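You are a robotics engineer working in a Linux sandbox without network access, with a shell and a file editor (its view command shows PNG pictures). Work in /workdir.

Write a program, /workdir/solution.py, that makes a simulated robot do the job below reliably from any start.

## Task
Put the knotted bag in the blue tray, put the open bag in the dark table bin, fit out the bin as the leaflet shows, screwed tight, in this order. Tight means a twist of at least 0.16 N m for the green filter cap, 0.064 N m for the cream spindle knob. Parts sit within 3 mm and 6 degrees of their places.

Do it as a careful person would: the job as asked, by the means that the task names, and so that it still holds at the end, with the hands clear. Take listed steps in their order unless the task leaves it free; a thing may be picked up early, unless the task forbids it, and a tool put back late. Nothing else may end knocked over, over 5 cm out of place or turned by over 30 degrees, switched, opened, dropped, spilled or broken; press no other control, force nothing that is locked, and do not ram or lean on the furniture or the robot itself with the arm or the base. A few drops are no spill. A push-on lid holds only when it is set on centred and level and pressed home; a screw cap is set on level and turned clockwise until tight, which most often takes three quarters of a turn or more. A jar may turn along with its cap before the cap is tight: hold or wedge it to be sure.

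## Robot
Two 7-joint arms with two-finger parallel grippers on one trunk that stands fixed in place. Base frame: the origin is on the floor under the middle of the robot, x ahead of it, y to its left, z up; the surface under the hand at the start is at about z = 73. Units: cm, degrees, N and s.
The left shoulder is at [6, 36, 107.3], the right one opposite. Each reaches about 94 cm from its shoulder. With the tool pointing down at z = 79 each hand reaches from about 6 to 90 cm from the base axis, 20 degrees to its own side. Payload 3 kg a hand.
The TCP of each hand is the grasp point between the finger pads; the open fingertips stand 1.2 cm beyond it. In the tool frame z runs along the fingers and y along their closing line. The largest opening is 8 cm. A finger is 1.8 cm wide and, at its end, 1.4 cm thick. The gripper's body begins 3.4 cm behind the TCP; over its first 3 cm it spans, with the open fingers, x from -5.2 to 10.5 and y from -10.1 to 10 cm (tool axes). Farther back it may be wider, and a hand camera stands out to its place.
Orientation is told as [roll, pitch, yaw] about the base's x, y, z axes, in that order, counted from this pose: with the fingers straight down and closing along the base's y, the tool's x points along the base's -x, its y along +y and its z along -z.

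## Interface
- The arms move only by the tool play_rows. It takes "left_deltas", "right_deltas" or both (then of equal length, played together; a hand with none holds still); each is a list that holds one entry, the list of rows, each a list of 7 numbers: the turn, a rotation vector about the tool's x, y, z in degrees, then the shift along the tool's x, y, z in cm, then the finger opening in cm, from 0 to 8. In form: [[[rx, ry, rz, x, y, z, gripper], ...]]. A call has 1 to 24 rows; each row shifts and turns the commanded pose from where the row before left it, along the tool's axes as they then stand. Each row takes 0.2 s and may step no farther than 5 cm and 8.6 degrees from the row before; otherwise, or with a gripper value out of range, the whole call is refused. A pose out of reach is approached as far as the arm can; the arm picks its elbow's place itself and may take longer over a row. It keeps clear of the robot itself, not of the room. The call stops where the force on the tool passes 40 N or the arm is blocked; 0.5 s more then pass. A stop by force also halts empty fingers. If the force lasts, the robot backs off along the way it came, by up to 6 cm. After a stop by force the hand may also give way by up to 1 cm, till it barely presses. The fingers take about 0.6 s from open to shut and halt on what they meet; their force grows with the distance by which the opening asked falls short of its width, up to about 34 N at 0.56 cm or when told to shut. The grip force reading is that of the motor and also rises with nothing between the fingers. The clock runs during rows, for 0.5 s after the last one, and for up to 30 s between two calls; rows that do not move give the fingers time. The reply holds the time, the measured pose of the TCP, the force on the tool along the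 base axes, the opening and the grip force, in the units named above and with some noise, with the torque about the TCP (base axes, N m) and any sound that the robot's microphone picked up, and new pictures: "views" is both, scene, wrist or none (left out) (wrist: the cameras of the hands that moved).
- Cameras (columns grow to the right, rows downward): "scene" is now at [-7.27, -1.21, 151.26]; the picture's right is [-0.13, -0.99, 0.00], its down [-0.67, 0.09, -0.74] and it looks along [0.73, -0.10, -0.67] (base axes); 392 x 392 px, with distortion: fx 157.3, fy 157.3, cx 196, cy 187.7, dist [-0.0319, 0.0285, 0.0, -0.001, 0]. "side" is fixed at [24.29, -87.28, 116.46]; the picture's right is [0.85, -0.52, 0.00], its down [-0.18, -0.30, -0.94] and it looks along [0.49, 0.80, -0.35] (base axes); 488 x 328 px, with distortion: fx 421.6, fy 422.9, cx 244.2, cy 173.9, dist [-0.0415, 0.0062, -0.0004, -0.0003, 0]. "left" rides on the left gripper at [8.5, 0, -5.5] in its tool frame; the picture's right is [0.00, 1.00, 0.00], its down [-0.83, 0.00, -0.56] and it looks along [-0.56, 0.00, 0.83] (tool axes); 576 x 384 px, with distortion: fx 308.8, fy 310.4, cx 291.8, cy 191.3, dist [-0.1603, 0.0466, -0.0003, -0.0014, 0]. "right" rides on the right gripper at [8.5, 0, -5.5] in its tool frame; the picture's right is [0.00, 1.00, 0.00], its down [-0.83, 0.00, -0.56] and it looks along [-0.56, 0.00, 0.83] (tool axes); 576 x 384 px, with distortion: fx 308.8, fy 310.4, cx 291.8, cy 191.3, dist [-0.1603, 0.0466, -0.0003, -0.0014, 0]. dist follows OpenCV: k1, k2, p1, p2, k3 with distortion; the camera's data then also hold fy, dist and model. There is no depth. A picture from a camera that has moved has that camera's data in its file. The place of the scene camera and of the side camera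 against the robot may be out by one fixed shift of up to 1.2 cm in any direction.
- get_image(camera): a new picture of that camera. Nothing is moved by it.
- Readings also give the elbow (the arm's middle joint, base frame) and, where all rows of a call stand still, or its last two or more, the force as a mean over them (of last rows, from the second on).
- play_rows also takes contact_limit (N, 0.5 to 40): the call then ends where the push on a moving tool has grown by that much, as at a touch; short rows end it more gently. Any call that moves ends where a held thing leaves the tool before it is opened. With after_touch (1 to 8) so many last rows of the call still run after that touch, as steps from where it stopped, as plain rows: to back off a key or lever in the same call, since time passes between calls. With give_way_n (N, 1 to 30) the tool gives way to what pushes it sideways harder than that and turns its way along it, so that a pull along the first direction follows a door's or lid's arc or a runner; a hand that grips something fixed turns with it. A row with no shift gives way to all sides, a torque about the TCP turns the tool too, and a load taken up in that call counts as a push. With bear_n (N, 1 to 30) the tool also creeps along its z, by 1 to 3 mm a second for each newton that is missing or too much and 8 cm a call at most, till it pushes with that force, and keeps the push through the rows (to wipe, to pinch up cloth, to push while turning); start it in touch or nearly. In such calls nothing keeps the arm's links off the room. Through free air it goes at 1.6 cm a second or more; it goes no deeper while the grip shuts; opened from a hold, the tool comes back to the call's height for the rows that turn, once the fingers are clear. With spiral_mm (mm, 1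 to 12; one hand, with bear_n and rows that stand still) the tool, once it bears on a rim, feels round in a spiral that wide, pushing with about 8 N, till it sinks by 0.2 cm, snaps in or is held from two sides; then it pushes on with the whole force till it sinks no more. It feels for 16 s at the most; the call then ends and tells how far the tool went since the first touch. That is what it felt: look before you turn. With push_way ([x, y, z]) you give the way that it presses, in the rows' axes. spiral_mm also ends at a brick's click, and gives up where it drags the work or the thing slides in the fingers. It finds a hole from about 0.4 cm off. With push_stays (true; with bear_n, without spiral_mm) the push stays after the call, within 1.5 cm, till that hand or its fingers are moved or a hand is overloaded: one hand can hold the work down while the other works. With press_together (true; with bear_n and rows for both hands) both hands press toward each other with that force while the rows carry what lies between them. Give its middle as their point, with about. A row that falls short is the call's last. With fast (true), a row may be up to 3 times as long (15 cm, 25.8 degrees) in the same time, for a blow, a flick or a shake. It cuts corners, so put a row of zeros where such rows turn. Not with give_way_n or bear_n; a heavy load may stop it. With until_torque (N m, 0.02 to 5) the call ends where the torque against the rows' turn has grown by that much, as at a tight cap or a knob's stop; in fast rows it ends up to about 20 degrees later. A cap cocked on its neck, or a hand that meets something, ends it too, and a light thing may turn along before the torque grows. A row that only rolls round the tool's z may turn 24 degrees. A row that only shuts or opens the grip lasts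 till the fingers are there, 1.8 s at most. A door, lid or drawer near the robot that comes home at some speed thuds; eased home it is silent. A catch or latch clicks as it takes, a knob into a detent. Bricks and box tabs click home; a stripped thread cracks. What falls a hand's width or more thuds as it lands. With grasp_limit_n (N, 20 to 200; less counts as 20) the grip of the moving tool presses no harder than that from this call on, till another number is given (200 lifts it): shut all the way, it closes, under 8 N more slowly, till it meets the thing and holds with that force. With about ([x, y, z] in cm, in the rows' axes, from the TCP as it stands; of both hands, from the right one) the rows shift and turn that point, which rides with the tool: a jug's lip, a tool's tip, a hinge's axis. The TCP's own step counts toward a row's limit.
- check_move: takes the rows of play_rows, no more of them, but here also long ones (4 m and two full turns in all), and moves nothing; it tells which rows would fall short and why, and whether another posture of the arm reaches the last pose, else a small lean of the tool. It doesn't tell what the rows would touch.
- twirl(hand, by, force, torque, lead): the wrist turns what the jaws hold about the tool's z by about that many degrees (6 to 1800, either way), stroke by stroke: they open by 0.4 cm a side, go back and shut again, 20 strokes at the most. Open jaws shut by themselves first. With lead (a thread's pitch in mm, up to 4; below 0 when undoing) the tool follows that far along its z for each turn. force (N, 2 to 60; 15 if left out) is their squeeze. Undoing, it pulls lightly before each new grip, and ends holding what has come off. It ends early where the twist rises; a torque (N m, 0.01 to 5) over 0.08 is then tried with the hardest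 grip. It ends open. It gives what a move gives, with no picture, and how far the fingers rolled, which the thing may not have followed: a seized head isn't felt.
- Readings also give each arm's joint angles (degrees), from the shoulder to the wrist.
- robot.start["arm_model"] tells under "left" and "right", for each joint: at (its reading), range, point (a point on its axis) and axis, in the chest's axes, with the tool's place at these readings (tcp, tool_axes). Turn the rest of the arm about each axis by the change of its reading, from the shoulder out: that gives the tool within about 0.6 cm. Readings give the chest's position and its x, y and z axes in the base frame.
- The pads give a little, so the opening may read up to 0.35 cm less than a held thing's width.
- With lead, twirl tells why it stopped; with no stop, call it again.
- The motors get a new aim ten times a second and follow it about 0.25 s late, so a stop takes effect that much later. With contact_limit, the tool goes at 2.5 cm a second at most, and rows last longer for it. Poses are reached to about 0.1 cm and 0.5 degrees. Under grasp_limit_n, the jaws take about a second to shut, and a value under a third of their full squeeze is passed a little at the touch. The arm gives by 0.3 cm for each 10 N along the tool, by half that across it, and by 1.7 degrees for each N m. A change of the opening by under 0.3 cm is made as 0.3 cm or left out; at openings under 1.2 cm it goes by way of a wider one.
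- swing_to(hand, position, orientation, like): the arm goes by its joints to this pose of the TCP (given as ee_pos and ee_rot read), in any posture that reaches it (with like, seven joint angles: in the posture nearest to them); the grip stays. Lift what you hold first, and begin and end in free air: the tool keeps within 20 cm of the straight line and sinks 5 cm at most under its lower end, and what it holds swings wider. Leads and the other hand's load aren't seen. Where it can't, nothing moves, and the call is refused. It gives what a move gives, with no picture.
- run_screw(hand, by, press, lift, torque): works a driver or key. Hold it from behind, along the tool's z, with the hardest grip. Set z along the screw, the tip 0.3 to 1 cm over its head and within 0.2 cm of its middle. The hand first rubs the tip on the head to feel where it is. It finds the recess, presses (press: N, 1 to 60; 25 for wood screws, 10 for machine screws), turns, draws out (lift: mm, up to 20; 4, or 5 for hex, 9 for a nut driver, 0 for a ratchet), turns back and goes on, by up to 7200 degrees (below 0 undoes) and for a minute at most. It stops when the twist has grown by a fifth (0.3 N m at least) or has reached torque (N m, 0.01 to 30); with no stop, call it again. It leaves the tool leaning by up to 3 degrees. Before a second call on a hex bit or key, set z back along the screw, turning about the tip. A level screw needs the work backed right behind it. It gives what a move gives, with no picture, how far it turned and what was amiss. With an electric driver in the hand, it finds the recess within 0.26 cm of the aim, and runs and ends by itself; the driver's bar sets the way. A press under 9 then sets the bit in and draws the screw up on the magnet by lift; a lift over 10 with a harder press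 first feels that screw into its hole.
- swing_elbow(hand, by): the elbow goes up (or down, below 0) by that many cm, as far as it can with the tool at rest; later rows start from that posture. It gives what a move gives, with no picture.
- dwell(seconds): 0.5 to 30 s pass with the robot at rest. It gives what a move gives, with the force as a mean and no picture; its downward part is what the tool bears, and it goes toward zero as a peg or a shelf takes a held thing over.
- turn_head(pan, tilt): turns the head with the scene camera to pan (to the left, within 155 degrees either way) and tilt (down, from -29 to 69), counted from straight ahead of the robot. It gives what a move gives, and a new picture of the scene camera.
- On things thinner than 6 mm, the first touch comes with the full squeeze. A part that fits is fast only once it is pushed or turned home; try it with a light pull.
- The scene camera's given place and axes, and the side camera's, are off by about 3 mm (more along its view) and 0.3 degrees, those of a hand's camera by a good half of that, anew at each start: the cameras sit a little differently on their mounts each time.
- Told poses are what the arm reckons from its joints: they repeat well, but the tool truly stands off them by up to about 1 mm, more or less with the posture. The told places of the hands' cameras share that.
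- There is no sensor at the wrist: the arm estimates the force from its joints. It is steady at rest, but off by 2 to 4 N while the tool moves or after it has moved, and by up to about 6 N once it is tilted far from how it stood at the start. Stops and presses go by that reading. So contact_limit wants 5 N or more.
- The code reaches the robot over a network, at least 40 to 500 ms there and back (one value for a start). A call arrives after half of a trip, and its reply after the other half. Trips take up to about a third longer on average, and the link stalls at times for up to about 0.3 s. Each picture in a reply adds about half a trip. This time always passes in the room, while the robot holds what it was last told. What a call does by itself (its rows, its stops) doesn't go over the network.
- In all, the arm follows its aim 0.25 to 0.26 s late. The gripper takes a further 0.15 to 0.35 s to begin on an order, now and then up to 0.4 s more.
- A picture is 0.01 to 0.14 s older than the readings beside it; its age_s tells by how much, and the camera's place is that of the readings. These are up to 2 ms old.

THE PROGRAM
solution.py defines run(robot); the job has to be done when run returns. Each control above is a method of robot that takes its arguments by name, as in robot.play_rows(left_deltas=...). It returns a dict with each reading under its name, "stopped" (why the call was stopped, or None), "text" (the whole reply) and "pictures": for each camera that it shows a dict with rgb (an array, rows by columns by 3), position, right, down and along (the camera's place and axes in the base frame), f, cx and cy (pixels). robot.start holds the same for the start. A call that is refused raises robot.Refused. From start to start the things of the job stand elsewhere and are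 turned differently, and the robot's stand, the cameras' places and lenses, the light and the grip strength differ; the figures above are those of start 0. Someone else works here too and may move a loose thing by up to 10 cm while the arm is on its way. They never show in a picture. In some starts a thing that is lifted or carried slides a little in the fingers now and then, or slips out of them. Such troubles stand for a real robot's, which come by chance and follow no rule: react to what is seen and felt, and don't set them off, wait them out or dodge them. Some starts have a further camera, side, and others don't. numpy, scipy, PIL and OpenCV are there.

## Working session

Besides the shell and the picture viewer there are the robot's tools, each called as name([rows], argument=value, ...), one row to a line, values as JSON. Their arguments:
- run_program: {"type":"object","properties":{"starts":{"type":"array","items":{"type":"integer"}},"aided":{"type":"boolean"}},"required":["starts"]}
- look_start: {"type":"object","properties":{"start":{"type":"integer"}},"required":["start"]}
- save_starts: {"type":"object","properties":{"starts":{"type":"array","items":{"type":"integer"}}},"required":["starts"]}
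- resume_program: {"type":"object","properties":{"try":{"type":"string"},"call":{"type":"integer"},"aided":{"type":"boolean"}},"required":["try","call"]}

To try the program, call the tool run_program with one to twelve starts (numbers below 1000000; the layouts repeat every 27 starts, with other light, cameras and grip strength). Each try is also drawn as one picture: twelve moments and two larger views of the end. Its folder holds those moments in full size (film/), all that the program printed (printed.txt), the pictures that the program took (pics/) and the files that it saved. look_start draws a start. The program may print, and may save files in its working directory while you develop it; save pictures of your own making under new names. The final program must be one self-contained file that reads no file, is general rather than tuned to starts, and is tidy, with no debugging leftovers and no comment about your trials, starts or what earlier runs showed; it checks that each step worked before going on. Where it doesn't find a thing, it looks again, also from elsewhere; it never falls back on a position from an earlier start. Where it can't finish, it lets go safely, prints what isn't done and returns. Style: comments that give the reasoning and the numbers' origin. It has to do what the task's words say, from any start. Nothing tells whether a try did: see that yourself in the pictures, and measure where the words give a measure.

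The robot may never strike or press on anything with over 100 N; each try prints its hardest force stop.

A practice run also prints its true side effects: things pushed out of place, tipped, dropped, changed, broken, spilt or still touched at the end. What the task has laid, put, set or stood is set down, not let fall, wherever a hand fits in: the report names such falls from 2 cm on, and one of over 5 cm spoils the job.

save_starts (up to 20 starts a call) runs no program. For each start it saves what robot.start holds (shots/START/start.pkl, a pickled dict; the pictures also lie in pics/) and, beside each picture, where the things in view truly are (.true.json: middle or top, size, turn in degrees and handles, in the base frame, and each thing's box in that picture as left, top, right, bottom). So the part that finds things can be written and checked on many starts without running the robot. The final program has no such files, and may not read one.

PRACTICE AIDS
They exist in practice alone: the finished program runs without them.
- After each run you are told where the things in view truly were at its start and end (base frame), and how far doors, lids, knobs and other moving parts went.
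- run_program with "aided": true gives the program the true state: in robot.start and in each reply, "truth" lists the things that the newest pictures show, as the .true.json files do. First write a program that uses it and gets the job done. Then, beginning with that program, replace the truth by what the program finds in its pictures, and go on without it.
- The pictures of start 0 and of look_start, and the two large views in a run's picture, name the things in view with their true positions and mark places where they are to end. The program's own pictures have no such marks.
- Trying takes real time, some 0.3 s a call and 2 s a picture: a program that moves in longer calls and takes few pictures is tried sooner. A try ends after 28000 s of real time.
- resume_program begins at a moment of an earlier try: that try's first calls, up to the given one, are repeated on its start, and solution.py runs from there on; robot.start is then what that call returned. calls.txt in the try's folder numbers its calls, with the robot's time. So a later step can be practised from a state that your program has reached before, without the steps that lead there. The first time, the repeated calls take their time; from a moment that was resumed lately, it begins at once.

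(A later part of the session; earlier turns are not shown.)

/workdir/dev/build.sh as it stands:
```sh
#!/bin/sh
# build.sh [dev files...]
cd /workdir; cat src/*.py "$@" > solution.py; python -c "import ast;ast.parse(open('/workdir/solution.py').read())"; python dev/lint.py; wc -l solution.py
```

```bash
cd /workdir && cat src/50_plan.py
```

```text
# ------------------------------------------------------------------ planning

YAW_STEP = 5.0


def fingertip_drop(pitch):
    """How far the lowest corner of a fingertip lies under the TCP."""
    return 0.95 * np.cos(np.radians(pitch)) + 0.9 * abs(np.sin(np.radians(pitch)))


def grip_pose(kind, foot, axis, yaw, pitch, side=0):
    """The tool's pose for gripping a standing part; side tells which wall a wall grip takes."""
    axes = swing(UP, axis) @ tool_axes(yaw, pitch)
    return foot + (kind.grip + fingertip_drop(pitch)) * axis + side * kind.grip_radius * axes[..., 1], axes


def risk(arm, pos, axes, opening, things, touched):
    """For each of many poses: 0 where the arm has plenty of room and reach, 1 or more where it has
    hardly any, infinite where it won't do. The fingers may meet the touched things."""
    spare = arm.spare_reach(pos, axes)
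    risks, reached = np.full(spare.shape, np.inf), spare >= 0
    pos, axes = pos[reached], axes[reached]
    fingers, body = (pos[:, None] + points @ axes.transpose(0, 2, 1) for points in hand_points(round(opening, 1)))
    margins = np.array([0.2 + 0.7 * spare[reached],
                        1.5 * (gaps(fingers, [thing for thing in things if thing not in touched]).min(axis=1) - 0.1),
                        gaps(body, things, board=True).min(axis=1) - 0.3,
                        gaps(arm.links(pos, axes), things, board=True).min(axis=1) - LINK_RADIUS - 0.3])
    risks[reached] = np.where(margins < 0, np.inf, np.exp(-np.abs(margins) / 0.5)).sum(axis=0)
    return risks


def yaws_of(arm):
    return np.arange(-170.0, 171.0, YAW_STEP) - 60.0 * arm.outward


def seat_risks(scene, arm, part, pitch, side=0):
    """The risk, for each yaw, of holding the part in its seat and opening the jaws there."""
    # The fingers reach into the drum or pass closely over what lies under the part.
    touched = [thing for thing in scene.besides(part)
               if thing is part.host or thing.pos[2] + thing.kind.height < part.home[2] + part.kind.grip]
    poses = grip_pose(part.kind, part.home, UP, yaws_of(arm), pitch, side)
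    return risk(arm, *poses, part.kind.widths[1] + 0.8, scene.besides(part), touched)


def longest_stroke(arm, risks):
    """The first and the last yaw of the longest clockwise turn that stays well in the clear."""
    runs = [[yaw for yaw, _ in run] for clear, run in itertools.groupby(zip(yaws_of(arm), risks), lambda x: x[1] < 0.5)
            if clear]
    run = max(runs, key=len, default=[0.0])
    middle, half = np.mean(run), min(np.ptp(run) / 2, 70.0)
    return middle + half, middle - half


# pos and axes: the tool's pose in the part's frame; pitch and yaw: the tool's at the seat.
Grip = collections.namedtuple("Grip", "cost arm opening pos axes pitch yaw")


def cheapest(plans):
    return min((plan for plan in plans if plan and np.isfinite(plan[0])), key=lambda plan: plan[0], default=None)


def plan_grip(scene, arm, part):
    """The best way for this arm to take a standing part and set it in its seat, or None.

    The parts are round, so the yaw may differ between taking and setting; the pitch may not.
    """
    kind, yaws, grips = part.kind, yaws_of(arm), []
    turning = 0.0006 * np.abs(yaws[:, None] - yaws) + 0.0003 * np.abs(yaws[:, None] - arm.angles(arm.axes)[0])
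    for pitch, side in itertools.product(range(-40, 31, 5), (-1, 1) if kind.grip_radius else (0,)):
        put = seat_risks(scene, arm, part, pitch, side)
        if kind in THREADS:
            first, last = longest_stroke(arm, put)
            put = np.where((np.abs(yaws - first + 1) < YAW_STEP / 2) & (first > last), 40.0 / (first - last + 1), np.inf)
        if put.min() > 4:
            continue
        pos, axes = grip_pose(kind, part.pos, part.axes[:, 2], yaws, pitch, side)
        for spare in (2.6, 1.2):
            opening = kind.widths[1] + spare
            pick = risk(arm, pos, axes, opening, scene.besides(), [part, part.rests_on, part.base])
            costs = pick[:, None] + put + turning + 0.006 * abs(pitch) + 0.1 * (2.6 - spare)
            i, j = np.unravel_index(costs.argmin(), costs.shape)
            grips.append(Grip(costs[i, j], arm, opening, (pos[i] - part.pos) @ part.axes, part.axes.T @ axes[i],
                              pitch, yaws[j]))
    return cheapest(grips)


def plan_set_down(scene, arm, part, foot, axis):
    """Where to leave a part that is held so (in the tool's frame): (cost, pos, axes) or None.

    Best is upright. The hand can't lean far enough for half a turn at once, so second best is on
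    its side, in a way that lets the next grip stand it up.
    """
    kind, others, plans = part.kind, scene.besides(part), []
    places = np.array([(x, y, BOARD_Z) for x in np.arange(*FREE_X, 3.0) for y in np.arange(*FREE_Y, 3.0)]
                      + [(*part.last_seen[:2], BOARD_Z)] * (kind.radius > 3))       # a large part may find no other room
    space = gaps(places, others)
    order = np.argsort(0.15 * np.linalg.norm(places - arm.shoulder, axis=1) - np.minimum(space, kind.radius + 8.0))
    body = foot + kind.hull @ swing(UP, axis).T
    opening, yaws = kind.widths[1] + 0.8, yaws_of(arm)[::4]
    upright = -np.degrees(np.arctan2(-axis[0], -axis[2]))
    # Let go with its edge on the board, a part rights itself from half the lean that would topple it.
    slack = 0.5 * np.degrees(np.arctan(2 * kind.radius / kind.height))
    for rest, cost, next_pitch in ((0, 0.0, None), (90, 4.0, 45), (-90, 4.5, -28),
                                   (180, 0.0, None) if kind in REVERSIBLE else (180, 9.0, 45)):
        spots = places[order[space[order] > max(kind.radius, kind.height / 2 * bool(rest % 180)) + 1.0][:6]]
        if kind is KNOTTED_BAG and not rest:
            spots = part.home[None]
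        awkward = 0.002 * np.tile(np.abs(yaws), len(spots))
        for short in (0, -8, 8) if cost else np.linspace(-slack, slack, 5):
            pitch = (upright + rest + short + 180) % 360 - 180
            if not (-50 < pitch < 62 and len(spots)):
                continue
            axes = np.tile(tool_axes(yaws, pitch), (len(spots), 1, 1))
            pos = np.repeat(spots, len(yaws), axis=0) - axes @ body.mean(axis=0) * [1, 1, 0]
            height = max(-(body @ axes[0, 2]).min(), fingertip_drop(pitch) + 0.1)
            # Where the leaning hand would meet the board first, the part is let go a few mm early.
            early = max(0.7 - (hand_points(round(opening, 1))[1] @ axes[0, 2]).min() - height, 0.0)
            if early < 1.3:
                risks = risk(arm, pos + (height + early) * UP, axes, opening, others, ()) + awkward
                if next_pitch:
                    risks += 0.5 * risk(arm, pos + (height + 0.5) * UP, tool_axes(np.tile(yaws, len(spots)), next_pitch),
                                        opening, others, ())
                best = risks.argmin()
                plans.append((cost + 0.04 * abs(short) + 1.5 * early + risks[best], pos[best] + (height + early) * UP,
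                              axes[best]))
    return cheapest(plans)


def plan_rescue(scene, arm, part):
    """A grip on a part that lies over or is hemmed in, from which it can be set down better; or None."""
    kind, grips = part.kind, []
    ends = [(part.pos, part.axes[:, 2])] + [(part.at(0, 0, kind.height), -part.axes[:, 2])] * (kind in REVERSIBLE)
    floor = (part.pos + kind.hull @ part.axes.T)[:, 2].min()
    on_side = abs(part.axes[2, 2]) < 0.7
    things = scene.besides(part) if on_side else scene.besides()
    for (foot, axis), pitch, side in itertools.product(ends, (-45, -38, -30, -15, 0, 20, 38, 46, 52, 58),
                                                       (-1, 1) if kind.grip_radius else (0,)):
        # The closing line has to be level and square to the part's axis.
        bearing = np.degrees(np.arctan2(axis[1], axis[0]))
        for yaws in [yaws_of(arm)] if abs(axis[2]) > 0.97 else [[bearing], [bearing + 180]]:
            axes = tool_axes(yaws, pitch)
            pos = foot + (kind.grip + 1.3) * axis + side * kind.grip_radius * axes[..., 1]
            pos[:, 2] = np.maximum(pos[:, 2], floor + fingertip_drop(pitch) + 0.3)
            # The room of a part on its side is better told in its own frame than by upright columns.
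            body = (pos[0] + hand_points(8.0)[1] @ axes[0].T - foot) @ swing(UP, axis)
            if on_side and gaps(body, [part.placed(np.zeros(3), np.eye(3))]).min() < 0.4:
                continue
            risks = np.array([risk(arm, pos, axes, kind.widths[1] + spare, things, [part]) - 0.1 * spare
                              for spare in (2.0, 0.8)])
            wide, best = np.unravel_index(risks.argmin(), risks.shape)
            pos, axes = pos[best], axes[best]
            if np.isfinite(risks.min()) and (put := plan_set_down(scene, arm, part, (foot - pos) @ axes, axis @ axes)):
                grips.append(Grip(risks.min() + put[0], arm, kind.widths[1] + (2.0, 0.8)[wide],
                                  (pos - part.pos) @ part.axes, part.axes.T @ axes, None, None))
    return cheapest(grips)


def plan_drag(scene, arm, lid):
    """The cost, where to press on the lid (from its foot), the way to draw it and the tool's axes; or None."""
    toward, lengths, drags = unit((arm.shoulder - lid.pos) * [1, 1, 0]), np.arange(0.0, 6.1, 1.5), []
    for veer, pitch in itertools.product((-40, -20, 0, 20, 40), range(-35, 31, 5)):
        way = turn(UP, veer) @ toward
        track = lid.pos + lengths[:, None] * way
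        space = gaps(track, scene.besides(lid))
        track = track[np.minimum.accumulate(space) >= min(lid.kind.radius + 0.2, space[0])]
        # The tips' lowest edge presses 5.2 cm from the middle: over the lid's foot, lest it tip.
        axes = tool_axes(yaws_of(arm), pitch)
        spots, worst = 5.2 * way + 1.3 * UP - axes @ [-0.9 * np.sign(pitch), 0, 0.95], 0.0
        for length, foot in zip(lengths, track):
            worst = np.maximum(worst, risk(arm, foot + spots, axes, 0.0, scene.besides(), [lid]))
            best = worst.argmin()
            if length and np.isfinite(worst[best]):
                cost = worst[best] + 0.006 * abs(pitch) - 0.15 * length * (way @ toward)
                drags.append((cost, spots[best], length * way, axes[best]))
    return cheapest(drags)


def crossing_height(scene, arm, goal, margin=2.0):
    """The least height of the TCP at which hand, load and forearm pass over everything to the goal."""
    own = np.vstack(hand_points(round(arm.opening, 1)))
    if arm.held is not None:
        own = np.vstack([own, arm.held_pos + arm.held.kind.hull @ swing(UP, arm.held_axis).T])
    height = -np.inf
    for pose in [(arm.pos, arm.axes)] + arm.path((arm.pos, arm.axes), goal, 2.0):
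        pos, axes = arm.drawn_in(*pose)
        for points, size in ((pos + own @ axes.T, 0.0), (arm.links(pos, axes), LINK_RADIUS)):
            aside, above = aside_and_above(points, scene.besides())
            height = max(height, pos[2] + size + margin - above[aside < size + margin].min())
    return height
```

```bash
cd /workdir && cat src/60_job.py
```

```text
# ------------------------------------------------------------------- the job

ATTEMPTS = 5


class Job:
    def __init__(self, robot):
        self.scene = Scene()
        self.arms = [Arm(robot, "left"), Arm(robot, "right")]
        self.arm = self.arms[0]     # the one at work

    # ---- getting about

    def travel(self, arm, pos, axes):
        """Up as far as is needed, across, and down to the pose."""
        height = max(crossing_height(self.scene, arm, (pos, axes)), min(arm.pos[2], pos[2]))
        corners = [(np.r_[end[:2], height], turned) for end, turned in ((arm.pos, arm.axes), (pos, axes))
                   if height > end[2] + 0.2]
        arm.move(*corners, (pos, axes), step=2.5 if arm.held else 3.5)

    def descend(self, pos, axes, may_touch=0.0):
        """Go the last stretch slowly, ready to stop. Within may_touch of the end, a touch is no trouble."""
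        arm = self.arm
        free = arm.play(arm.path((arm.pos, arm.axes), (pos, axes), 0.5), contact_limit=8.0)
        if not free and np.linalg.norm(pos - arm.pos) > may_touch:
            raise Trouble(f"the {arm.side} hand met something on its way down")

    def park(self, arm):
        place = np.array([45.0, 47.0 * arm.outward, 105.0])
        if np.linalg.norm(arm.pos - place) > 3:
            self.travel(arm, place, tool_axes(0))

    def use(self, arm):
        """Let this arm work, with the other one out of its way."""
        self.park(next(other for other in self.arms if other is not arm))
        self.arm = arm

    # ---- finding things

    def look(self, arm):
        """Take a picture, and notice in it whether a held part has slid in the fingers."""
        view = arm.look()
        if arm.held and arm.held.kind not in BAGS:
            arm.held_pos, arm.held_axis = fit_load(arm, view)
        view.in_hand = [arm.load] if arm.held else []
        return view

    def lookouts(self):
        """Bring both cameras to one place after another high over the board, and yield their views."""
        for x, aside, z, pitch in ((62, 22, 116, 15), (68, 33, 112, 8), (56, 16, 108, 5), (52, 42, 112, 10)):
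            middle = 0.0 if self.scene.bin.pos is None else np.clip(self.scene.bin.pos[1] - 5.5, -12, 12)
            # The hand that has farther to go inward waits for the other to make room.
            for arm in sorted(self.arms, key=lambda arm: (arm.pos[1] - middle) * arm.outward):
                axes = tool_axes(0, pitch)
                arm.opening = arm.opening if arm.held else 8.0
                self.travel(arm, np.array([x, middle + aside * arm.outward, z]) - axes @ CAMERA_MOUNT, axes)
                if not arm.board_hue.any():
                    calibrate_camera(arm)
            yield [self.look(arm) for arm in self.arms]

    def survey(self, wanted, views=()):
        """Find things from above, from two places and more if need be; then look closely for the rest."""
        views, missing = list(views), list(wanted)
        for count, pair in enumerate(self.lookouts()):
            views += pair
            if count and not (missing := [thing for thing in missing if not self.find(thing, views)]):
                break
        for thing in missing:
            if thing.host is None or self.arm.held:
                raise Trouble(f"the {thing.name} is not to be seen")
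            self.hunt(thing, views, [] if thing.pos is None else [thing.middle])
        return views

    def find(self, thing, views):
        """Find a thing in these views, where it was or standing elsewhere."""
        scene = self.scene
        if thing is scene.knotted_bag and scene.bin.pos is not None and scene.find_in_bin(views):
            return True
        return scene.search(thing, views) if thing.pos is None else scene.follow(thing, views, or_search=True)

    def close_views(self, spot, least_height):
        """Two pictures of a spot from different sides, as near as the room allows."""
        scene, views = self.scene, []
        self.use(self.arms[int(spot[1] < scene.bin.pos[1] + 2.0)])
        arm = self.arm
        arm.opening = 8.0
        yaws, heights, pitches = (grid.ravel() for grid in np.meshgrid(
            yaws_of(arm)[::3], least_height + np.arange(0.0, 20.0, 4.0), (-10.0, 10.0)))
        axes = tool_axes(yaws, pitches)
        # The spot is to lie 22 degrees off the tool's axis: in the picture and clear of the fingers.
        sight = axes @ [-0.37, 0.0, 0.93]
        eyes = spot + sight * ((heights + 5.5) / sight[:, 2])[:, None]
        pos = eyes - axes @ CAMERA_MOUNT
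        blocked = gaps(np.linspace(spot + 1.5 * UP, eyes, 12), scene.besides()).min(axis=0) < 0
        costs = (risk(arm, pos - 2.0 * UP, axes, 8.0, scene.besides(), ()) + 0.05 * heights + 3.0 * blocked
                 + np.where(arm.spare_reach(pos, axes) < 0.5, np.inf, 0.0))
        for _ in range(2):
            best = (costs + 0.002 * np.abs(yaws - arm.angles(arm.axes)[0])).argmin()
            if np.isfinite(costs[best]):
                self.travel(arm, pos[best], axes[best])
                views.append(arm.look())
                costs = costs + 2.0 * (np.cos(np.radians(yaws - yaws[best])) > 0.3)
        return views

    def hunt(self, part, views, spots):
        """Find a part that may have fallen: go and look where these views suggest it, and at these spots."""
        scene, kind, visited, best = self.scene, part.kind, [], Fit(0.15, None, np.eye(3), 0.0)
        part.pos = part.rests_on = None
        due = all(earlier.seated for earlier in scene.parts[:scene.parts.index(part)])
        suspects = [(fit.merit, part.placed(fit.pos, fit.axes).middle) for fit in scene.make_out(part, views)]
        for _, spot in sorted(suspects + [(0.25, spot) for spot in spots], key=lambda suspect: -suspect[0]):
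            if best.merit < 0.35 and len(visited) < 5 and all(np.linalg.norm(spot - other) > 4.0 for other in visited):
                visited.append(spot)
                if close := self.close_views(spot, max(kind.height, 2 * kind.radius, 5.0) + 4.0):
                    if due and np.linalg.norm(spot - part.home) < 10.0 and scene.find_in_seat(part, close):
                        return
                    best = max([best, *scene.make_out(part, close, spot)], key=lambda fit: fit.merit)
        if best.pos is None:
            raise Trouble(f"the {part.name} is not to be seen")
        part.pos, part.axes, part.askew = best.pos, best.axes, True

    def notice_changes(self, view, *known):
        """Find the loose parts anew that are in this view no longer where they were. True if there are any."""
        changed = False
        for thing in self.scene.besides(*known):
            if thing.host and not thing.rests_on and not thing.askew:
                before = thing.pos
                score, share = self.scene.colour_score(thing, [view], thing.pos, thing.axes)
                if share > 0.7 and score < 0.3 and self.find(thing, [view]):
                    changed |= np.linalg.norm(thing.pos - before) > 1.0
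        return changed

    # ---- taking a part

    def arms_for(self, part):
        """Both arms, first the one on the side of the bin where the part and its seat are."""
        on_left = part.pos[1] + part.home[1] > 2 * self.scene.bin.pos[1]
        return self.arms if on_left else self.arms[::-1]

    def choose_grip(self, part):
        """A grip that takes the part to its seat, else one from which it can be set down better."""
        part.last_seen = part.middle
        planners = [plan_grip] * bool(part.tilt < 35) + [plan_rescue]
        return next((grip for planner, arm in itertools.product(planners, self.arms_for(part))
                     if (grip := planner(self.scene, arm, part))), None)

    def pin_down(self, part, views):
        """See exactly where the part is. True if that is about where it was thought to be."""
        scene, before = self.scene, part.placed(part.pos, part.axes)
        if part is scene.knotted_bag and part.rests_on is scene.bin:
            seen = scene.follow(scene.bin, views[-1:]) and scene.find_in_bin(views[:1])
        else:
            seen = scene.follow(part, views[-1:], or_search=True)
            if seen and len(views) > 1 and np.linalg.norm(part.pos - before.pos) < 0.7:
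                scene.follow(part, views, 0.4)
        if not seen:
            raise Trouble(f"the {part.name} is no longer where it was")
        return np.linalg.norm(part.middle - before.middle) < 1.0 and angle_between(part.axes, before.axes) < 10

    def draw_nearer(self, lid, spot, way, axes):
        """Slide the lid toward the robot with the fingertips on its near side."""
        arm = self.arm
        arm.opening = 8.0
        self.travel(arm, lid.pos + spot + 12.0 * UP, axes)
        if self.pin_down(lid, [arm.look()]):
            arm.opening = 0.0
            self.descend(lid.pos + spot + 0.8 * UP, axes)
            if not arm.feel(-1.6 * UP):
                raise Trouble(f"the fingertips do not meet the {lid.name}")
            arm.shift(-7.0 * GIVE * UP)
            arm.shift(way, step=0.5)
            arm.shift((2.0 + 7.0 * GIVE) * UP)
            lid.pos = lid.pos + way

    def come_down_on(self, part, grip):
        """Bring the open jaws round the part, looking twice on the way. False if it has moved meanwhile."""
        arm, kind = self.arm, part.kind

        def pose(lift):
            way = part.axes[:, 2] if part.tilt < 35 else UP
            return part.at(*grip.pos) + min(lift, 4.0) * way + max(lift - 4.0, 0.0) * UP, part.axes @ grip.axes

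        arm.opening = 8.0
        self.travel(arm, *pose(max(8.0, BOARD_Z + 13.0 - pose(0.0)[0][2])))
        views = [arm.look()]
        if not self.pin_down(part, views) or self.notice_changes(views[0], part):
            return False
        arm.opening = grip.opening
        self.descend(*pose(1.0 + (kind.height - kind.grip if part.tilt < 35 else kind.radius + 1.3)))
        if not self.pin_down(part, views + [arm.look()]):
            return False
        self.descend(*pose(0.0))
        arm.settle(*pose(0.0), within=0.08)
        return True

    def take(self, part):
        """Grip the part. Returns the grip."""
        scene, kind = self.scene, part.kind
        for _ in range(8):
            grip = self.choose_grip(part)
            hard = kind is LID and part.tilt < 4 and (grip is None or grip.cost > 0.8)
            if hard and (drag := plan_drag(scene, self.arms_for(part)[0], part)):
                self.use(self.arms_for(part)[0])
                self.draw_nearer(part, *drag[1:])
                continue
            if grip is None:
                raise Trouble(f"no grip on the {part.name} is free and in reach")
            self.use(grip.arm)
            if self.come_down_on(part, grip):
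                break
        else:
            raise Trouble(f"the {part.name} is never where it was last seen")
        arm = self.arm
        arm.jaws(0.0)
        if not kind.widths[0] < arm.width < kind.widths[1]:
            raise Trouble(f"the jaws closed to {arm.width:.1f} cm on the {part.name}")
        # The jaws centre the part and set it square between them.
        arm.held, arm.held_pos = part, (part.pos - arm.pos) @ arm.axes
        arm.held_pos[1] = -grip.pos @ grip.axes[:, 1]
        arm.held_axis = unit(part.axes[:, 2] @ arm.axes * [1, 0, 1])
        if not part.seated:
            part.pos = part.rests_on = None
        return grip

    # ---- setting a part down

    def let_go(self, by=1.0):
        self.arm.held = None
        self.arm.jaws(min(self.arm.width + by, 8.0))

    def set_aside(self):
        """Set the held part on a free spot of the board, upright if the grip allows it."""
        arm, part = self.arm, self.arm.held
        self.look(arm)
        plan = plan_set_down(self.scene, arm, part, arm.held_pos, arm.held_axis)
        if plan is None:
            raise Trouble(f"there is no room to set the {part.name} down")
        self.travel(arm, plan[1] + 3.0 * UP, plan[2])
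        arm.feel(-4.4 * UP)
        load = arm.load
        self.let_go()
        part.pos, part.axes = load.pos, load.axes
        arm.move((arm.pos + (part.kind.radius + 4.0) * UP, arm.axes), step=1.5)
        # It drops onto the face that is nearest to level.
        axis = load.axes[:, 2]
        axis = unit(axis * [1, 1, 0]) if abs(axis[2]) < 0.7 else UP if axis[2] > 0 or part.kind in REVERSIBLE else -UP
        height = part.kind.height / 2
        part.pos = np.r_[load.middle[:2], BOARD_Z + (height if axis[2] else part.kind.radius)] - height * axis
        part.axes, part.askew = swing(UP, axis), bool(axis[2] < 1)

    def sight_seat(self, yaw):
        """Hover with the part short of its seat and then over it, and pin the seat down.

        Returns how far above the seat the rim is on which the part would land if it missed.
        """
        scene, arm, part = self.scene, self.arm, self.arm.held
        kind, host = part.kind, part.host
        stack = [thing for thing in scene.besides() if thing.base is host.base]
        rim = floor_under(part.home, stack, kind.radius) - part.home[2]
        # Set back from the camera, the part doesn't hide the seat; one held by its wall is aside anyway.
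        for share in (0.0,) if kind.grip_radius or kind in BAGS else (1.0, 0.5, 0.0):
            back = share * min(kind.radius, 3.0) * tool_axes(yaw)[:, 0]
            foot = part.home + (rim + 3.0) * UP - 1.3 * back
            pos, axes = arm.pose_for(foot, yaw)
            if (risk(arm, pos[None], axes[None], arm.width, scene.besides(), ())[0] < 0.6
                    and gaps(foot + kind.hull, scene.besides()).min() > 0.3):
                break
        for _ in range(4):
            before, views = part.home, []
            for offset in ((rim + 5.0) * UP - back, (rim + 1.2) * UP):
                pose = arm.pose_for(part.home + offset, yaw)
                if views:
                    self.descend(*pose)
                else:
                    self.travel(arm, *pose)
                views.append(self.look(arm))
                if not scene.follow(host, views, 1.0 / len(views)) or np.linalg.norm(part.home - before) > 0.9:
                    self.survey([host.base])
                    break
            else:
                return rim
        raise Trouble(f"the {host.name} is never where it was last seen")

    def insert(self, yaw):
        """Lower the part into its seat. Where it lands on the rim, try again a little to each side.

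        The seats have about a millimetre of play, and the bin would slide if the part were rubbed about on it.
        """
        arm, part = self.arm, self.arm.held
        rim = self.sight_seat(yaw)
        tries = np.vstack([lathe((radius, rim + 0.35), np.linspace(0, 2 * np.pi, count, endpoint=False))
                           for radius, count in ((0.0, 1), (0.11, 6), (0.22, 11))])
        for offset in tries:
            arm.settle(*arm.pose_for(part.home + offset, yaw))
            arm.feel(-(rim + 1.0) * UP)
            if arm.load.pos[2] - part.home[2] < rim - 0.3:
                arm.feel(-(arm.load.pos[2] - part.home[2] + 1.4) * UP, limit=22.0 if part.kind in (RING, LID) else 12.0)
                if arm.load.pos[2] - part.home[2] < 0.3:
                    return
            arm.shift((part.home[2] + offset[2] - arm.load.pos[2]) * UP, step=0.5)
        raise Trouble(f"the {part.name} does not go into its seat")

    def lower_bag(self, yaw):
        arm, bag = self.arm, self.arm.held
        if bag.kind is KNOTTED_BAG:
            rim = self.sight_seat(yaw)
            arm.feel(-(rim + 2.2) * UP)
            if abs(arm.load.pos[2] - bag.home[2]) > 2.0:
                raise Trouble(f"the {bag.name} does not reach the floor of the {bag.host.name}")
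            return
        # The open bag hangs a little toward the pinch. The fingers widen upward, so at the end the
        # pinch goes inward to pass the rim; the film yields.
        side = np.sign(arm.held_pos[1])
        arm.held_pos[1] = 4.4 * side
        self.sight_seat(yaw)
        for pinch, height in ((4.4, 4.5), (3.0, 0.2)):
            arm.held_pos[1] = pinch * side
            self.descend(*arm.pose_for(bag.home + height * UP, yaw), may_touch=1.5)

    # ---- screwing

    def stroke(self, part, by, press, shut=True, pieces=1):
        """Turn the hand clockwise about the part's axis. Returns torques and openings after each piece of the way."""
        arm, thread, readings = self.arm, THREADS[part.kind], []
        options = {"bear_n": press, "push_way": [float(v) for v in -arm.axes[2]]} if press else {}
        if shut and not arm.held:
            arm.jaws(0.0, thread.squeeze)
            if not part.kind.widths[0] < arm.width < part.kind.widths[1]:
                raise Trouble(f"the jaws closed to {arm.width:.1f} cm on the {part.name}")
            arm.held = part
        angles = np.linspace(0, by / pieces, int(by / pieces / 8.0) + 2)[1:]
        for piece in range(pieces):
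            lever = (arm.pos - part.pos) * [1, 1, 0]
            poses = [(arm.pos - lever + turn(UP, -a) @ lever, turn(UP, -a) @ arm.axes) for a in angles]
            rest = [(arm.pos, arm.axes)] * (3 if press and not piece else 0)     # time for the push to build up
            if not arm.play(rest + poses, **options):
                raise Trouble(f"the hand was stopped while turning the {part.name} ({arm.stopped})")
            readings.append((arm.torque[2], arm.width))
        if press:
            arm.shift(press * GIVE * UP)
        return np.transpose(readings)

    def screw(self, part, pitch):
        """Run the part down its thread, stroke by stroke, until it bears the twist that the task asks."""
        scene, arm, thread = self.scene, self.arm, THREADS[part.kind]
        first, last = longest_stroke(arm, seat_risks(scene, arm, part, pitch))
        scene.move(part, arm.load.pos, np.eye(3))      # the fingers know its place better than the camera

        def go_back():
            arm.held, arm.opening = None, part.kind.widths[1] + 0.7
            here = arm.pos, arm.axes
            arm.play([here] + arm.path(here, grip_pose(part.kind, part.home, UP, first, pitch), 1.0))

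        for count in itertools.count(1):
            if first <= last or part.turned > thread.length + 720:
                part.turned = 0.0
                raise Trouble(f"the {part.name} does not get tight")
            go_back()
            if count % 15 == 0:
                # Many short strokes can walk the loose bin along the pads.
                fit = scene.fit(part, [arm.look()], part.home, np.eye(3), 0.7)
                if fit.edges > 0.6 and np.linalg.norm(fit.pos - part.home) > 0.3:
                    scene.move(part, part.pos + fit.pos - part.home, np.eye(3))
                    go_back()
            # A light push starts the thread.
            self.stroke(part, first - last, thread.press if part.kind is CAP or part.turned < 120 else 0.0)
            part.turned += first - last
            if part.turned > thread.length:
                # The torque reading has an offset that changes with the posture, so the same slow turn
                # is made with open and with shut jaws. The pads slip over the part in jerks; the peaks count.
                way = min(first - last, 30.0)
                go_back()
                idle, _ = self.stroke(part, way, 0.0, shut=False, pieces=6)
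                go_back()
                loaded, widths = self.stroke(part, way, thread.press * (part.kind is CAP), pieces=6)
                part.turned += way
                twist = np.mean(np.sort(loaded)[-3:] - np.sort(idle)[-3:])
                # That reading is only good to 0.1 N m. The knob gives a second sign: where it stands still,
                # its corners force the slipping jaws apart, and the pads slip at over twice its twist.
                if twist > thread.twist + 0.1 or part.kind is KNOB and np.ptp(widths) > 0.07:
                    return

    # ---- the steps

    def fit(self, part):
        """Bring one part to its seat, fasten it, and see that it is there."""
        scene, screwed = self.scene, part.kind in THREADS
        if part.seated and not screwed:
            return
        for _ in range(4):
            grip = self.take(part)
            if grip.yaw is not None:
                break
            self.set_aside()
        else:
            raise Trouble(f"the {part.name} can't be stood up")
        arm = self.arm
        if part.kind in BAGS:
            self.lower_bag(grip.yaw)
        elif not part.seated:
            self.insert(grip.yaw)
        part.pos, part.axes, part.rests_on = part.home, np.eye(3), part.host
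        if screwed:
            self.screw(part, grip.pitch)
        self.let_go(by=4.0 if part.kind is KNOTTED_BAG else 1.0)
        arm.shift(4.0 * UP)
        arm.opening = 8.0
        arm.move((arm.pos + 4.0 * UP, arm.axes))
        views = [arm.look()]
        if not (scene.find_in_seat(part, views) or scene.follow(part.base, views) and scene.find_in_seat(part, views)):
            raise Trouble(f"the {part.name} does not show in its place")

    def free_hand(self):
        """Get the working hand empty and clear, without dropping anything."""
        arm = self.arm
        if arm.held and not arm.held.seated:
            return self.set_aside()
        if arm.force[2] > 8.0:
            arm.shift(arm.force[2] * GIVE * UP)
        self.let_go()
        arm.shift(np.clip(104.0 - arm.pos[2], 0.0, 10.0) * UP, step=1.5)

    def recover(self, part):
        """After a trouble, find out anew where everything is."""
        scene = self.scene
        self.free_hand()
        under_hand = np.r_[self.arm.pos[:2], floor_under(self.arm.pos, scene.besides())]
        spot = under_hand if part.pos is None else part.middle
        views = self.survey([thing for thing in scene.things if thing is not part and not thing.seated])
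        if not (part is scene.knotted_bag and scene.find_in_bin(views)):
            self.hunt(part, views, [spot, part.home])

    def run(self):
        """Do the steps in order. Returns the parts that are not done."""
        parts = self.scene.parts
        try:
            self.survey(self.scene.things)
        except Trouble as trouble:
            print(f"Cannot begin: {trouble}.")
            return parts
        for index, part in enumerate(parts):
            for attempt in range(ATTEMPTS):
                try:
                    if attempt:
                        self.recover(part)
                    self.fit(part)
                    break
                except Trouble as trouble:
                    print(f"Trouble with the {part.name}: {trouble}.")
            else:
                return parts[index:]
        return []

    def withdraw(self):
        try:
            if self.arm.held:
                self.free_hand()
            for arm in self.arms:
                self.park(arm)
        except Trouble as trouble:
            print(f"Could not withdraw: {trouble}.")


def run(robot):
    job = Job(robot)
    left_over = job.run()
    job.withdraw()
    print("Not done: " + ", ".join(part.name for part in left_over) if left_over else "All parts are in place.")
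```

```bash
cd /workdir && cat dev/hook.py dev/short.py dev/drop.py dev/ed.py dev/lg.sh dev/ch.sh
```

```text
# ======== development only
import pickle, time, traceback, builtins
np.set_printoptions(precision=2, suppress=True, linewidth=250)
_LOG = open('log.txt', 'w'); _REC = []; _S = {'truth': [], 'n': 0, 'clock': 0, 'last': {}}
def log(*a): builtins.print(f"[{_S['n']} {_S['clock']:.0f}s]", *a, file=_LOG, flush=True)
_NAMES = {'knotted bag':'knotted bag','open bag':'open bag','rim ring':'green rim ring','lid':'cream bin lid','filter':'charcoal filter','bag roll':'small bag roll','brush':'round wooden brush','scent bottle':'small scent bottle','filter cap':'green filter cap','spindle knob':'cream spindle knob','tray':'blue tray','bin':'dark table bin'}
def _true(thing, pos=None, raw=False):
    pos = thing.pos if pos is None else pos
    if pos is None: return ''
    c = []
    for t in _S['truth']:
        if t['name'] == _NAMES[thing.name] and 'centre' in t:
            p = np.array([*t['centre'][:2], t['foot_top_z'][0] if 'foot_top_z' in t else t.get('top_z', 0) - 10.9])
            if thing.kind.slab: p = p - turn(UP, t['yaw'] + 90) @ [*thing.kind.slab[4], 0]
            c.append((np.linalg.norm(p - pos), p, t))
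    if not c: return ''
    _, p, t = min(c, key=lambda x: x[0])
    if raw: return p, t
    return f"ERR {pos - p} yaw {t.get('yaw')} tilt {t.get('tilt', '')}"
class _Spy:
    def __init__(s, r): s.r = r; s.start = r.start; s.Refused = r.Refused
    def __getattr__(s, name):
        def call(**k):
            r = getattr(s.r, name)(**k); _S['n'] += 1; _S['clock'] = r.get('clock', _S['clock'])
            h = k.get('hand') or ('left' if 'left_deltas' in k else 'right'); rows = k.get(h + '_deltas', [[]])[0]
            extra = [l for l in r['text'].split('\n') if not l.startswith(('left_', 'right_', 'chest', 'head', 'clock', 'left joints', 'right joints', 'picture', 'stops so far')) and l.strip()]
            extra = ['TOUCH' if 'changed by as much as was asked' in l and 'force' in l else l for l in extra]
            o = {a: b for a, b in k.items() if 'deltas' not in a}
            if r.get('truth'): _S['truth'] = r['truth']
            a = _S['job'].arm
            q = a.held is not None and not a.held.seated and h == a.side and _true(a.held, a.load.pos - a.pos + r[h + '_ee_pos'], True)
            if q:
                ro, pi, ya = r[h + '_ee_rot']; rel = (np.array(q[1]['centre']) - r[h + '_ee_pos']) @ tool_axes(ya, pi, ro)
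                if _S.get('rel') is None: _S['rel'] = rel
                if np.linalg.norm(rel - _S['rel']) > (.8 if a.held.kind in BAGS else .25):
                    log('SLIDE', a.held.name, rel - _S['rel'], 'pitch', pi, 'tilt', q[1].get('tilt'), 'at', np.array(q[1]['centre']), 'Fz', r[h + '_ft_force'][2]); _S['rel'] = rel
            elif a.held is None:
                _S['rel'] = None
                if 'grasp_limit_n' in k and _S.get('step') is not None and rows[0][6] == 0:
                    q = _true(_S['parts'][_S['step']], None, True); ro, pi, ya = r[h + '_ee_rot']
                    if q: _S['rel'] = (np.array(q[1]['centre']) - r[h + '_ee_pos']) @ tool_axes(ya, pi, ro)
            o.pop('push_way', None)
            log('    .', h[0], len(rows), np.array(r[h + '_ee_pos']), np.array(r[h + '_ee_rot']), 'F', np.array(r[h + '_ft_force']), 'T', r[h + '_wrist_torque'], 'w', r[h + '_gripper_width'], *[f'{a[:7]}={b}' for a, b in o.items()], *extra)
            return r
        return call
def _wrap(owner, name, after=None, before=None):
    f = owner[name] if isinstance(owner, dict) else getattr(owner, name)
    def g(*a, **k):
        try: before and before(*a, **k)
        except Exception as e: log('HOOK', name, repr(e))
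        t0 = time.process_time(); r = f(*a, **k); _S['dt'] = time.process_time() - t0
        try: after and after(r, *a, **k)
        except Exception as e: log('HOOK', name, repr(e))
        return r
    if isinstance(owner, dict): owner[name] = g
    else: setattr(owner, name, g)
def _rec(v, a):
    sc = _S['job'].scene
    _REC.append(dict(n=_S['n'], side=a.side, pic=a.picture, pos=a.pos, axes=a.axes, width=a.width, mount=a.mount, hue=a.board_hue, truth=_S['truth'],
                     held=a.held and (a.held.name, a.held_pos.copy(), a.held_axis.copy()), step=_S.get('step'),
                     scene=[(t.name, t.pos, t.axes, t.rests_on and sc.things.index(t.rests_on)) for t in sc.things]))
_wrap(Arm, 'look', _rec)
_wrap(globals(), 'calibrate_camera', lambda r, a: log('calib', a.side, a.mount - CAMERA_MOUNT, r, a.board_hue))
_wrap(globals(), 'fit_edges', lambda r, *a, **k: _S.update(found=r[2]))
def _logfit(r, s, t, v, pos, *a, **k):
    if _S.get('quiet'): return
    q = _true(t, r[1], True); m = t.placed(r[1], r[2]).middle
    e = '' if not q else f"ERR {(r[1] - q[0]) if t.kind.slab or t.kind in BAGS or not q[1].get('tilt') else m - q[1]['centre']} tilt {q[1].get('tilt')}"
    log('  fit', t.name, len(v), f"merit {r[0]:.2f} edges {r[3]:.2f}", r[1], 'd', r[1] - pos, *(['axis', r[2][:, 2]] if r[2][2, 2] < .9999 else []), e)
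_wrap(Scene, 'fit', _logfit)
_wrap(Scene, 'best_fit', lambda *a: (_S.update(quiet=0), _logfit(*a)), lambda *a: _S.update(quiet=1))
_wrap(Scene, 'search', lambda r, s, t, v, *k: log(' search', t.name, r, k, f"{_S['dt']:.1f}s"))
_wrap(Scene, 'make_out', lambda r, s, t, v, *a: (_S.update(quiet=0), log(' make_out', t.name, len(v), *a, *[(round(f.merit, 2), f.pos, f.axes[:, 2]) for f in r[:2]], f"{_S['dt']:.1f}s", r and _true(t, r[0].pos))), lambda *a: _S.update(quiet=1))
_wrap(Job, 'choose_grip', lambda r, j, p: log(' grip', p.name, r and (r.arm.side, round(float(r.cost), 2), r.opening, r.arm.angles(p.axes @ r.axes).round(), r.pitch, r.yaw and float(r.yaw)), f"{_S['dt']:.1f}s"))
def _held(r, a, v):
    q = _true(a.held, a.load.pos, True)
    log('  held', a.held.name, 'd', r[0] - a.held_pos, f"tilt {np.degrees(np.cross(a.held_axis, r[1])[1]):.1f}", *(('TRUE d', (q[0] - a.load.pos) @ a.axes, q[1].get('tilt')) if q else ()))
_wrap(globals(), 'fit_load', _held)
_wrap(Job, 'fit', before=lambda j, p: (log('STEP', p.name), _S.update(step=_S['parts'].index(p))))
_wrap(Job, 'stroke', lambda r, j, p, *a, **k: k.get('pieces') and log('  torques', p.name, p.turned, list(r[0])))
_wrap(Job, 'insert', lambda r, j, y: log('  inserted', j.arm.held.name, 'off', j.arm.load.pos - j.arm.held.home, 'feels', _S['feel']), before=lambda *a: _S.update(feel=0))
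_wrap(Arm, 'feel', before=lambda *a, **k: _S.update(feel=_S.get('feel', 0) + 1))
for _n in ('survey', 'hunt', 'sight_seat', 'screw', 'recover', 'set_aside', 'draw_nearer'):
    _wrap(Job, _n, before=lambda *a, _n=_n, **k: log(' ' + _n, *[x.name for x in a if isinstance(x, Thing)]))
_wrap(Job, 'let_go', before=lambda *a, **k: log(' leave '))
_wrap(Trouble, '__init__', before=lambda s, *a: log('TROUBLE', *a))
_wrap(Job, '__init__', lambda _, j, r: _S.update(job=j, parts=list(j.scene.parts)))
_run = run
def run(robot):
    try:
        _run(_Spy(robot))
    except BaseException:
        log(traceback.format_exc()[-900:]); builtins.print("CRASH")
    finally:
        log('END cpu', round(time.process_time()))
        pickle.dump(dict(start={k: v for k, v in robot.start.items() if k != 'pictures'}, rec=_REC), open('views.pkl', 'wb'))

THREADS[KNOB] = THREADS[KNOB]._replace(twist=-1)
_screw0 = Job.screw
def _screw(s, p, pitch):
    if p.kind is KNOB:
        t = THREADS[KNOB]; THREADS[KNOB] = t._replace(length=130.); p.seat = (*p.seat[:2], 8.6)
        try: return _screw0(s, p, pitch)
        finally: THREADS[KNOB] = t; p.turned = 3000
    return _screw0(s, p, pitch)
Job.screw = _screw

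_STARTS={1: [52.0, 24.03, 104.75, 62.99, -21.62, 100.16], 2: [45.54, 25.71, 101.81, 49.35, -17.86, 106.74], 4: [55.77, 22.21, 99.91, 60.98, -32.31, 105.94], 7: [62.02, 27.95, 110.18, 62.07, -19.5, 102.91], 9: [62.32, 23.47, 106.3, 34.83, -66.49, 100.07], 11: [46.51, 21.95, 107.06, 35.0, -66.34, 108.19], 14: [64.22, 22.22, 105.74, 36.18, -65.21, 101.57], 15: [59.03, 22.34, 100.19, 64.69, -22.4, 101.47], 16: [52.33, 27.58, 104.94, 64.25, -20.23, 102.65], 17: [52.11, 16.8, 105.95, 32.32, -68.72, 101.52], 18: [51.45, 17.04, 102.17, 49.43, -21.98, 108.01], 19: [57.12, 25.53, 100.32, 58.04, -22.46, 99.31]}
_SCEN={1: ([0, 1], {0: ('drop', 0.75)}), 2: ([0, 1], {1: ('drop', 0.55)}), 4: ([0, 1, 2, 3], {2: ('drop', 0.65)}), 7: ([0, 1, 2, 3], {3: ('drop', 0.6)}), 9: ([0, 1, 2, 3, 4, 5], {4: ('drop', 0.8), 5: ('drop', 0.7)}), 11: ([6, 7], {6: ('drop', 0.7), 7: ('drop', 0.85)}), 14: ([6, 8, 9], {8: ('drop', 0.7), 9: ('drop', 0.5)}), 15: ([10, 11], {10: ('drop', 0.6)}), 16: ([10, 11], {10: ('drop', 0.7), 11: ('drop', 0.6)}), 17: ([0, 1, 6, 11], {0: ('host', (-5, 3)), 6: ('moved', (-6, 4)), 11: ('host', (4, -3))}), 18: ([11, 6], {11: ('drop', 0.5), 6: ('drop', 0.4)}), 19: ([0, 1, 2, 3, 4, 5], {4: ('drop', 0.55), 5: ('drop', 0.85)})}

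# ======== development only: scenarios. (indices of parts to do, {index: (kind, value)})
_job_run0, _move0, _fit0 = Job.run, Arm.move, Job.fit
_D = {}
def _job_run(s):
    key = min(_STARTS, key=lambda n: np.linalg.norm(np.subtract(_STARTS[n], [*s.arms[0].pos, *s.arms[1].pos])))
    todo, ev = _SCEN[key]; log('SCENARIO', key, todo, ev)
    _D['all'] = list(s.scene.parts); _D['ev'] = {s.scene.parts[i]: e for i, e in ev.items()}
    s.scene.parts = [s.scene.parts[i] for i in todo]
    return _job_run0(s)
def _fit(s, p):
    e = _D['ev'].get(p)
    if e and e[0] in ('moved', 'host'):
        del _D['ev'][p]; t = p if e[0] == 'moved' else p.host.base
        s.scene.move(t, t.pos + [*e[1], 0], t.axes); log('EVENT', e)
    return _fit0(s, p)
def _move(a, *goals, step=3.0):
    e = a.held and _D['ev'].get(a.held)
    if e and e[0] == 'drop':
        del _D['ev'][a.held]
        poses = [(a.pos, a.axes)]
        for g in goals: poses += a.path(poses[-1], g, step) + [g]
        poses = [a.drawn_in(*p) for p in poses[1:]]; k = max(1, int(e[1] * len(poses)))
        a.play(poses[:k]); p, a.held = a.held, None; log('EVENT drop', p.name, a.pos)
        a.opening = min(8., a.width + 1.0); a.play([poses[k - 1]] + poses[k:k + 3]); a.jaws(0.)
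        raise Trouble(f"the {p.name} left the fingers")
    return _move0(a, *goals, step=step)
Job.run, Arm.move, Job.fit = _job_run, _move, _fit
def sub(f,*pairs):
    f='/workdir/'+f; s=open(f).read()
    for a,b in zip(pairs[::2],pairs[1::2]):
        assert s.count(a)==1,(f,a,s.count(a)); s=s.replace(a,b)
    open(f,'w').write(s)
def between(f,a,b,new):
    f='/workdir/'+f; s=open(f).read(); assert s.count(a)==1,(a,s.count(a)); i=s.index(a); j=s.index(b,i) if b else len(s)
    open(f,'w').write(s[:i]+new+s[j:])
# lg.sh RUN [from-call to-call] ; with a range also the single calls
if [ -n "$2" ]; then awk -v a=$2 -v b=$3 '{n=substr($1,2)+0} n>=a&&n<=b' $1/log.txt; else grep -v '\]     \. ' $1/log.txt; fi | sed 's/np.float64//g; s/array//g; s/, /,/g; s/  */ /g; s/\[ /[/g; s/ \]/]/g; s/\([ \[,-]\)0\./\1./g' | cut -c1-${W:-200}
# ch.sh RUN name: when the truth of a thing changed
python dev/tt.py $1 0 99999 "$2" | grep -v '^{' | awk '{k=$0; sub(/^[0-9]+ /,"",k); if(k!=p && k!="") printf "%s", $0; if(k!="")p=k}'; echo
```

```bash
cd /workdir && sh dev/build.sh dev/hook.py dev/short.py dev/drop.py && ls runs | tail -30 && df -h . | tail -1
```

```text
1707 solution.py
016_start12
017_start12
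018_start0
018_start12
018_start6
018_start8
019_start0
019_start12
019_start6
019_start8
020_start10
020_start13
020_start17
020_start22
020_start26
020_start3
020_start5
020_start9
021_start1
021_start11
021_start14
021_start15
021_start16
021_start17
021_start18
021_start19
021_start2
021_start4
021_start7
021_start9
/dev/vda        252G  3.2G   79G   4% /
```

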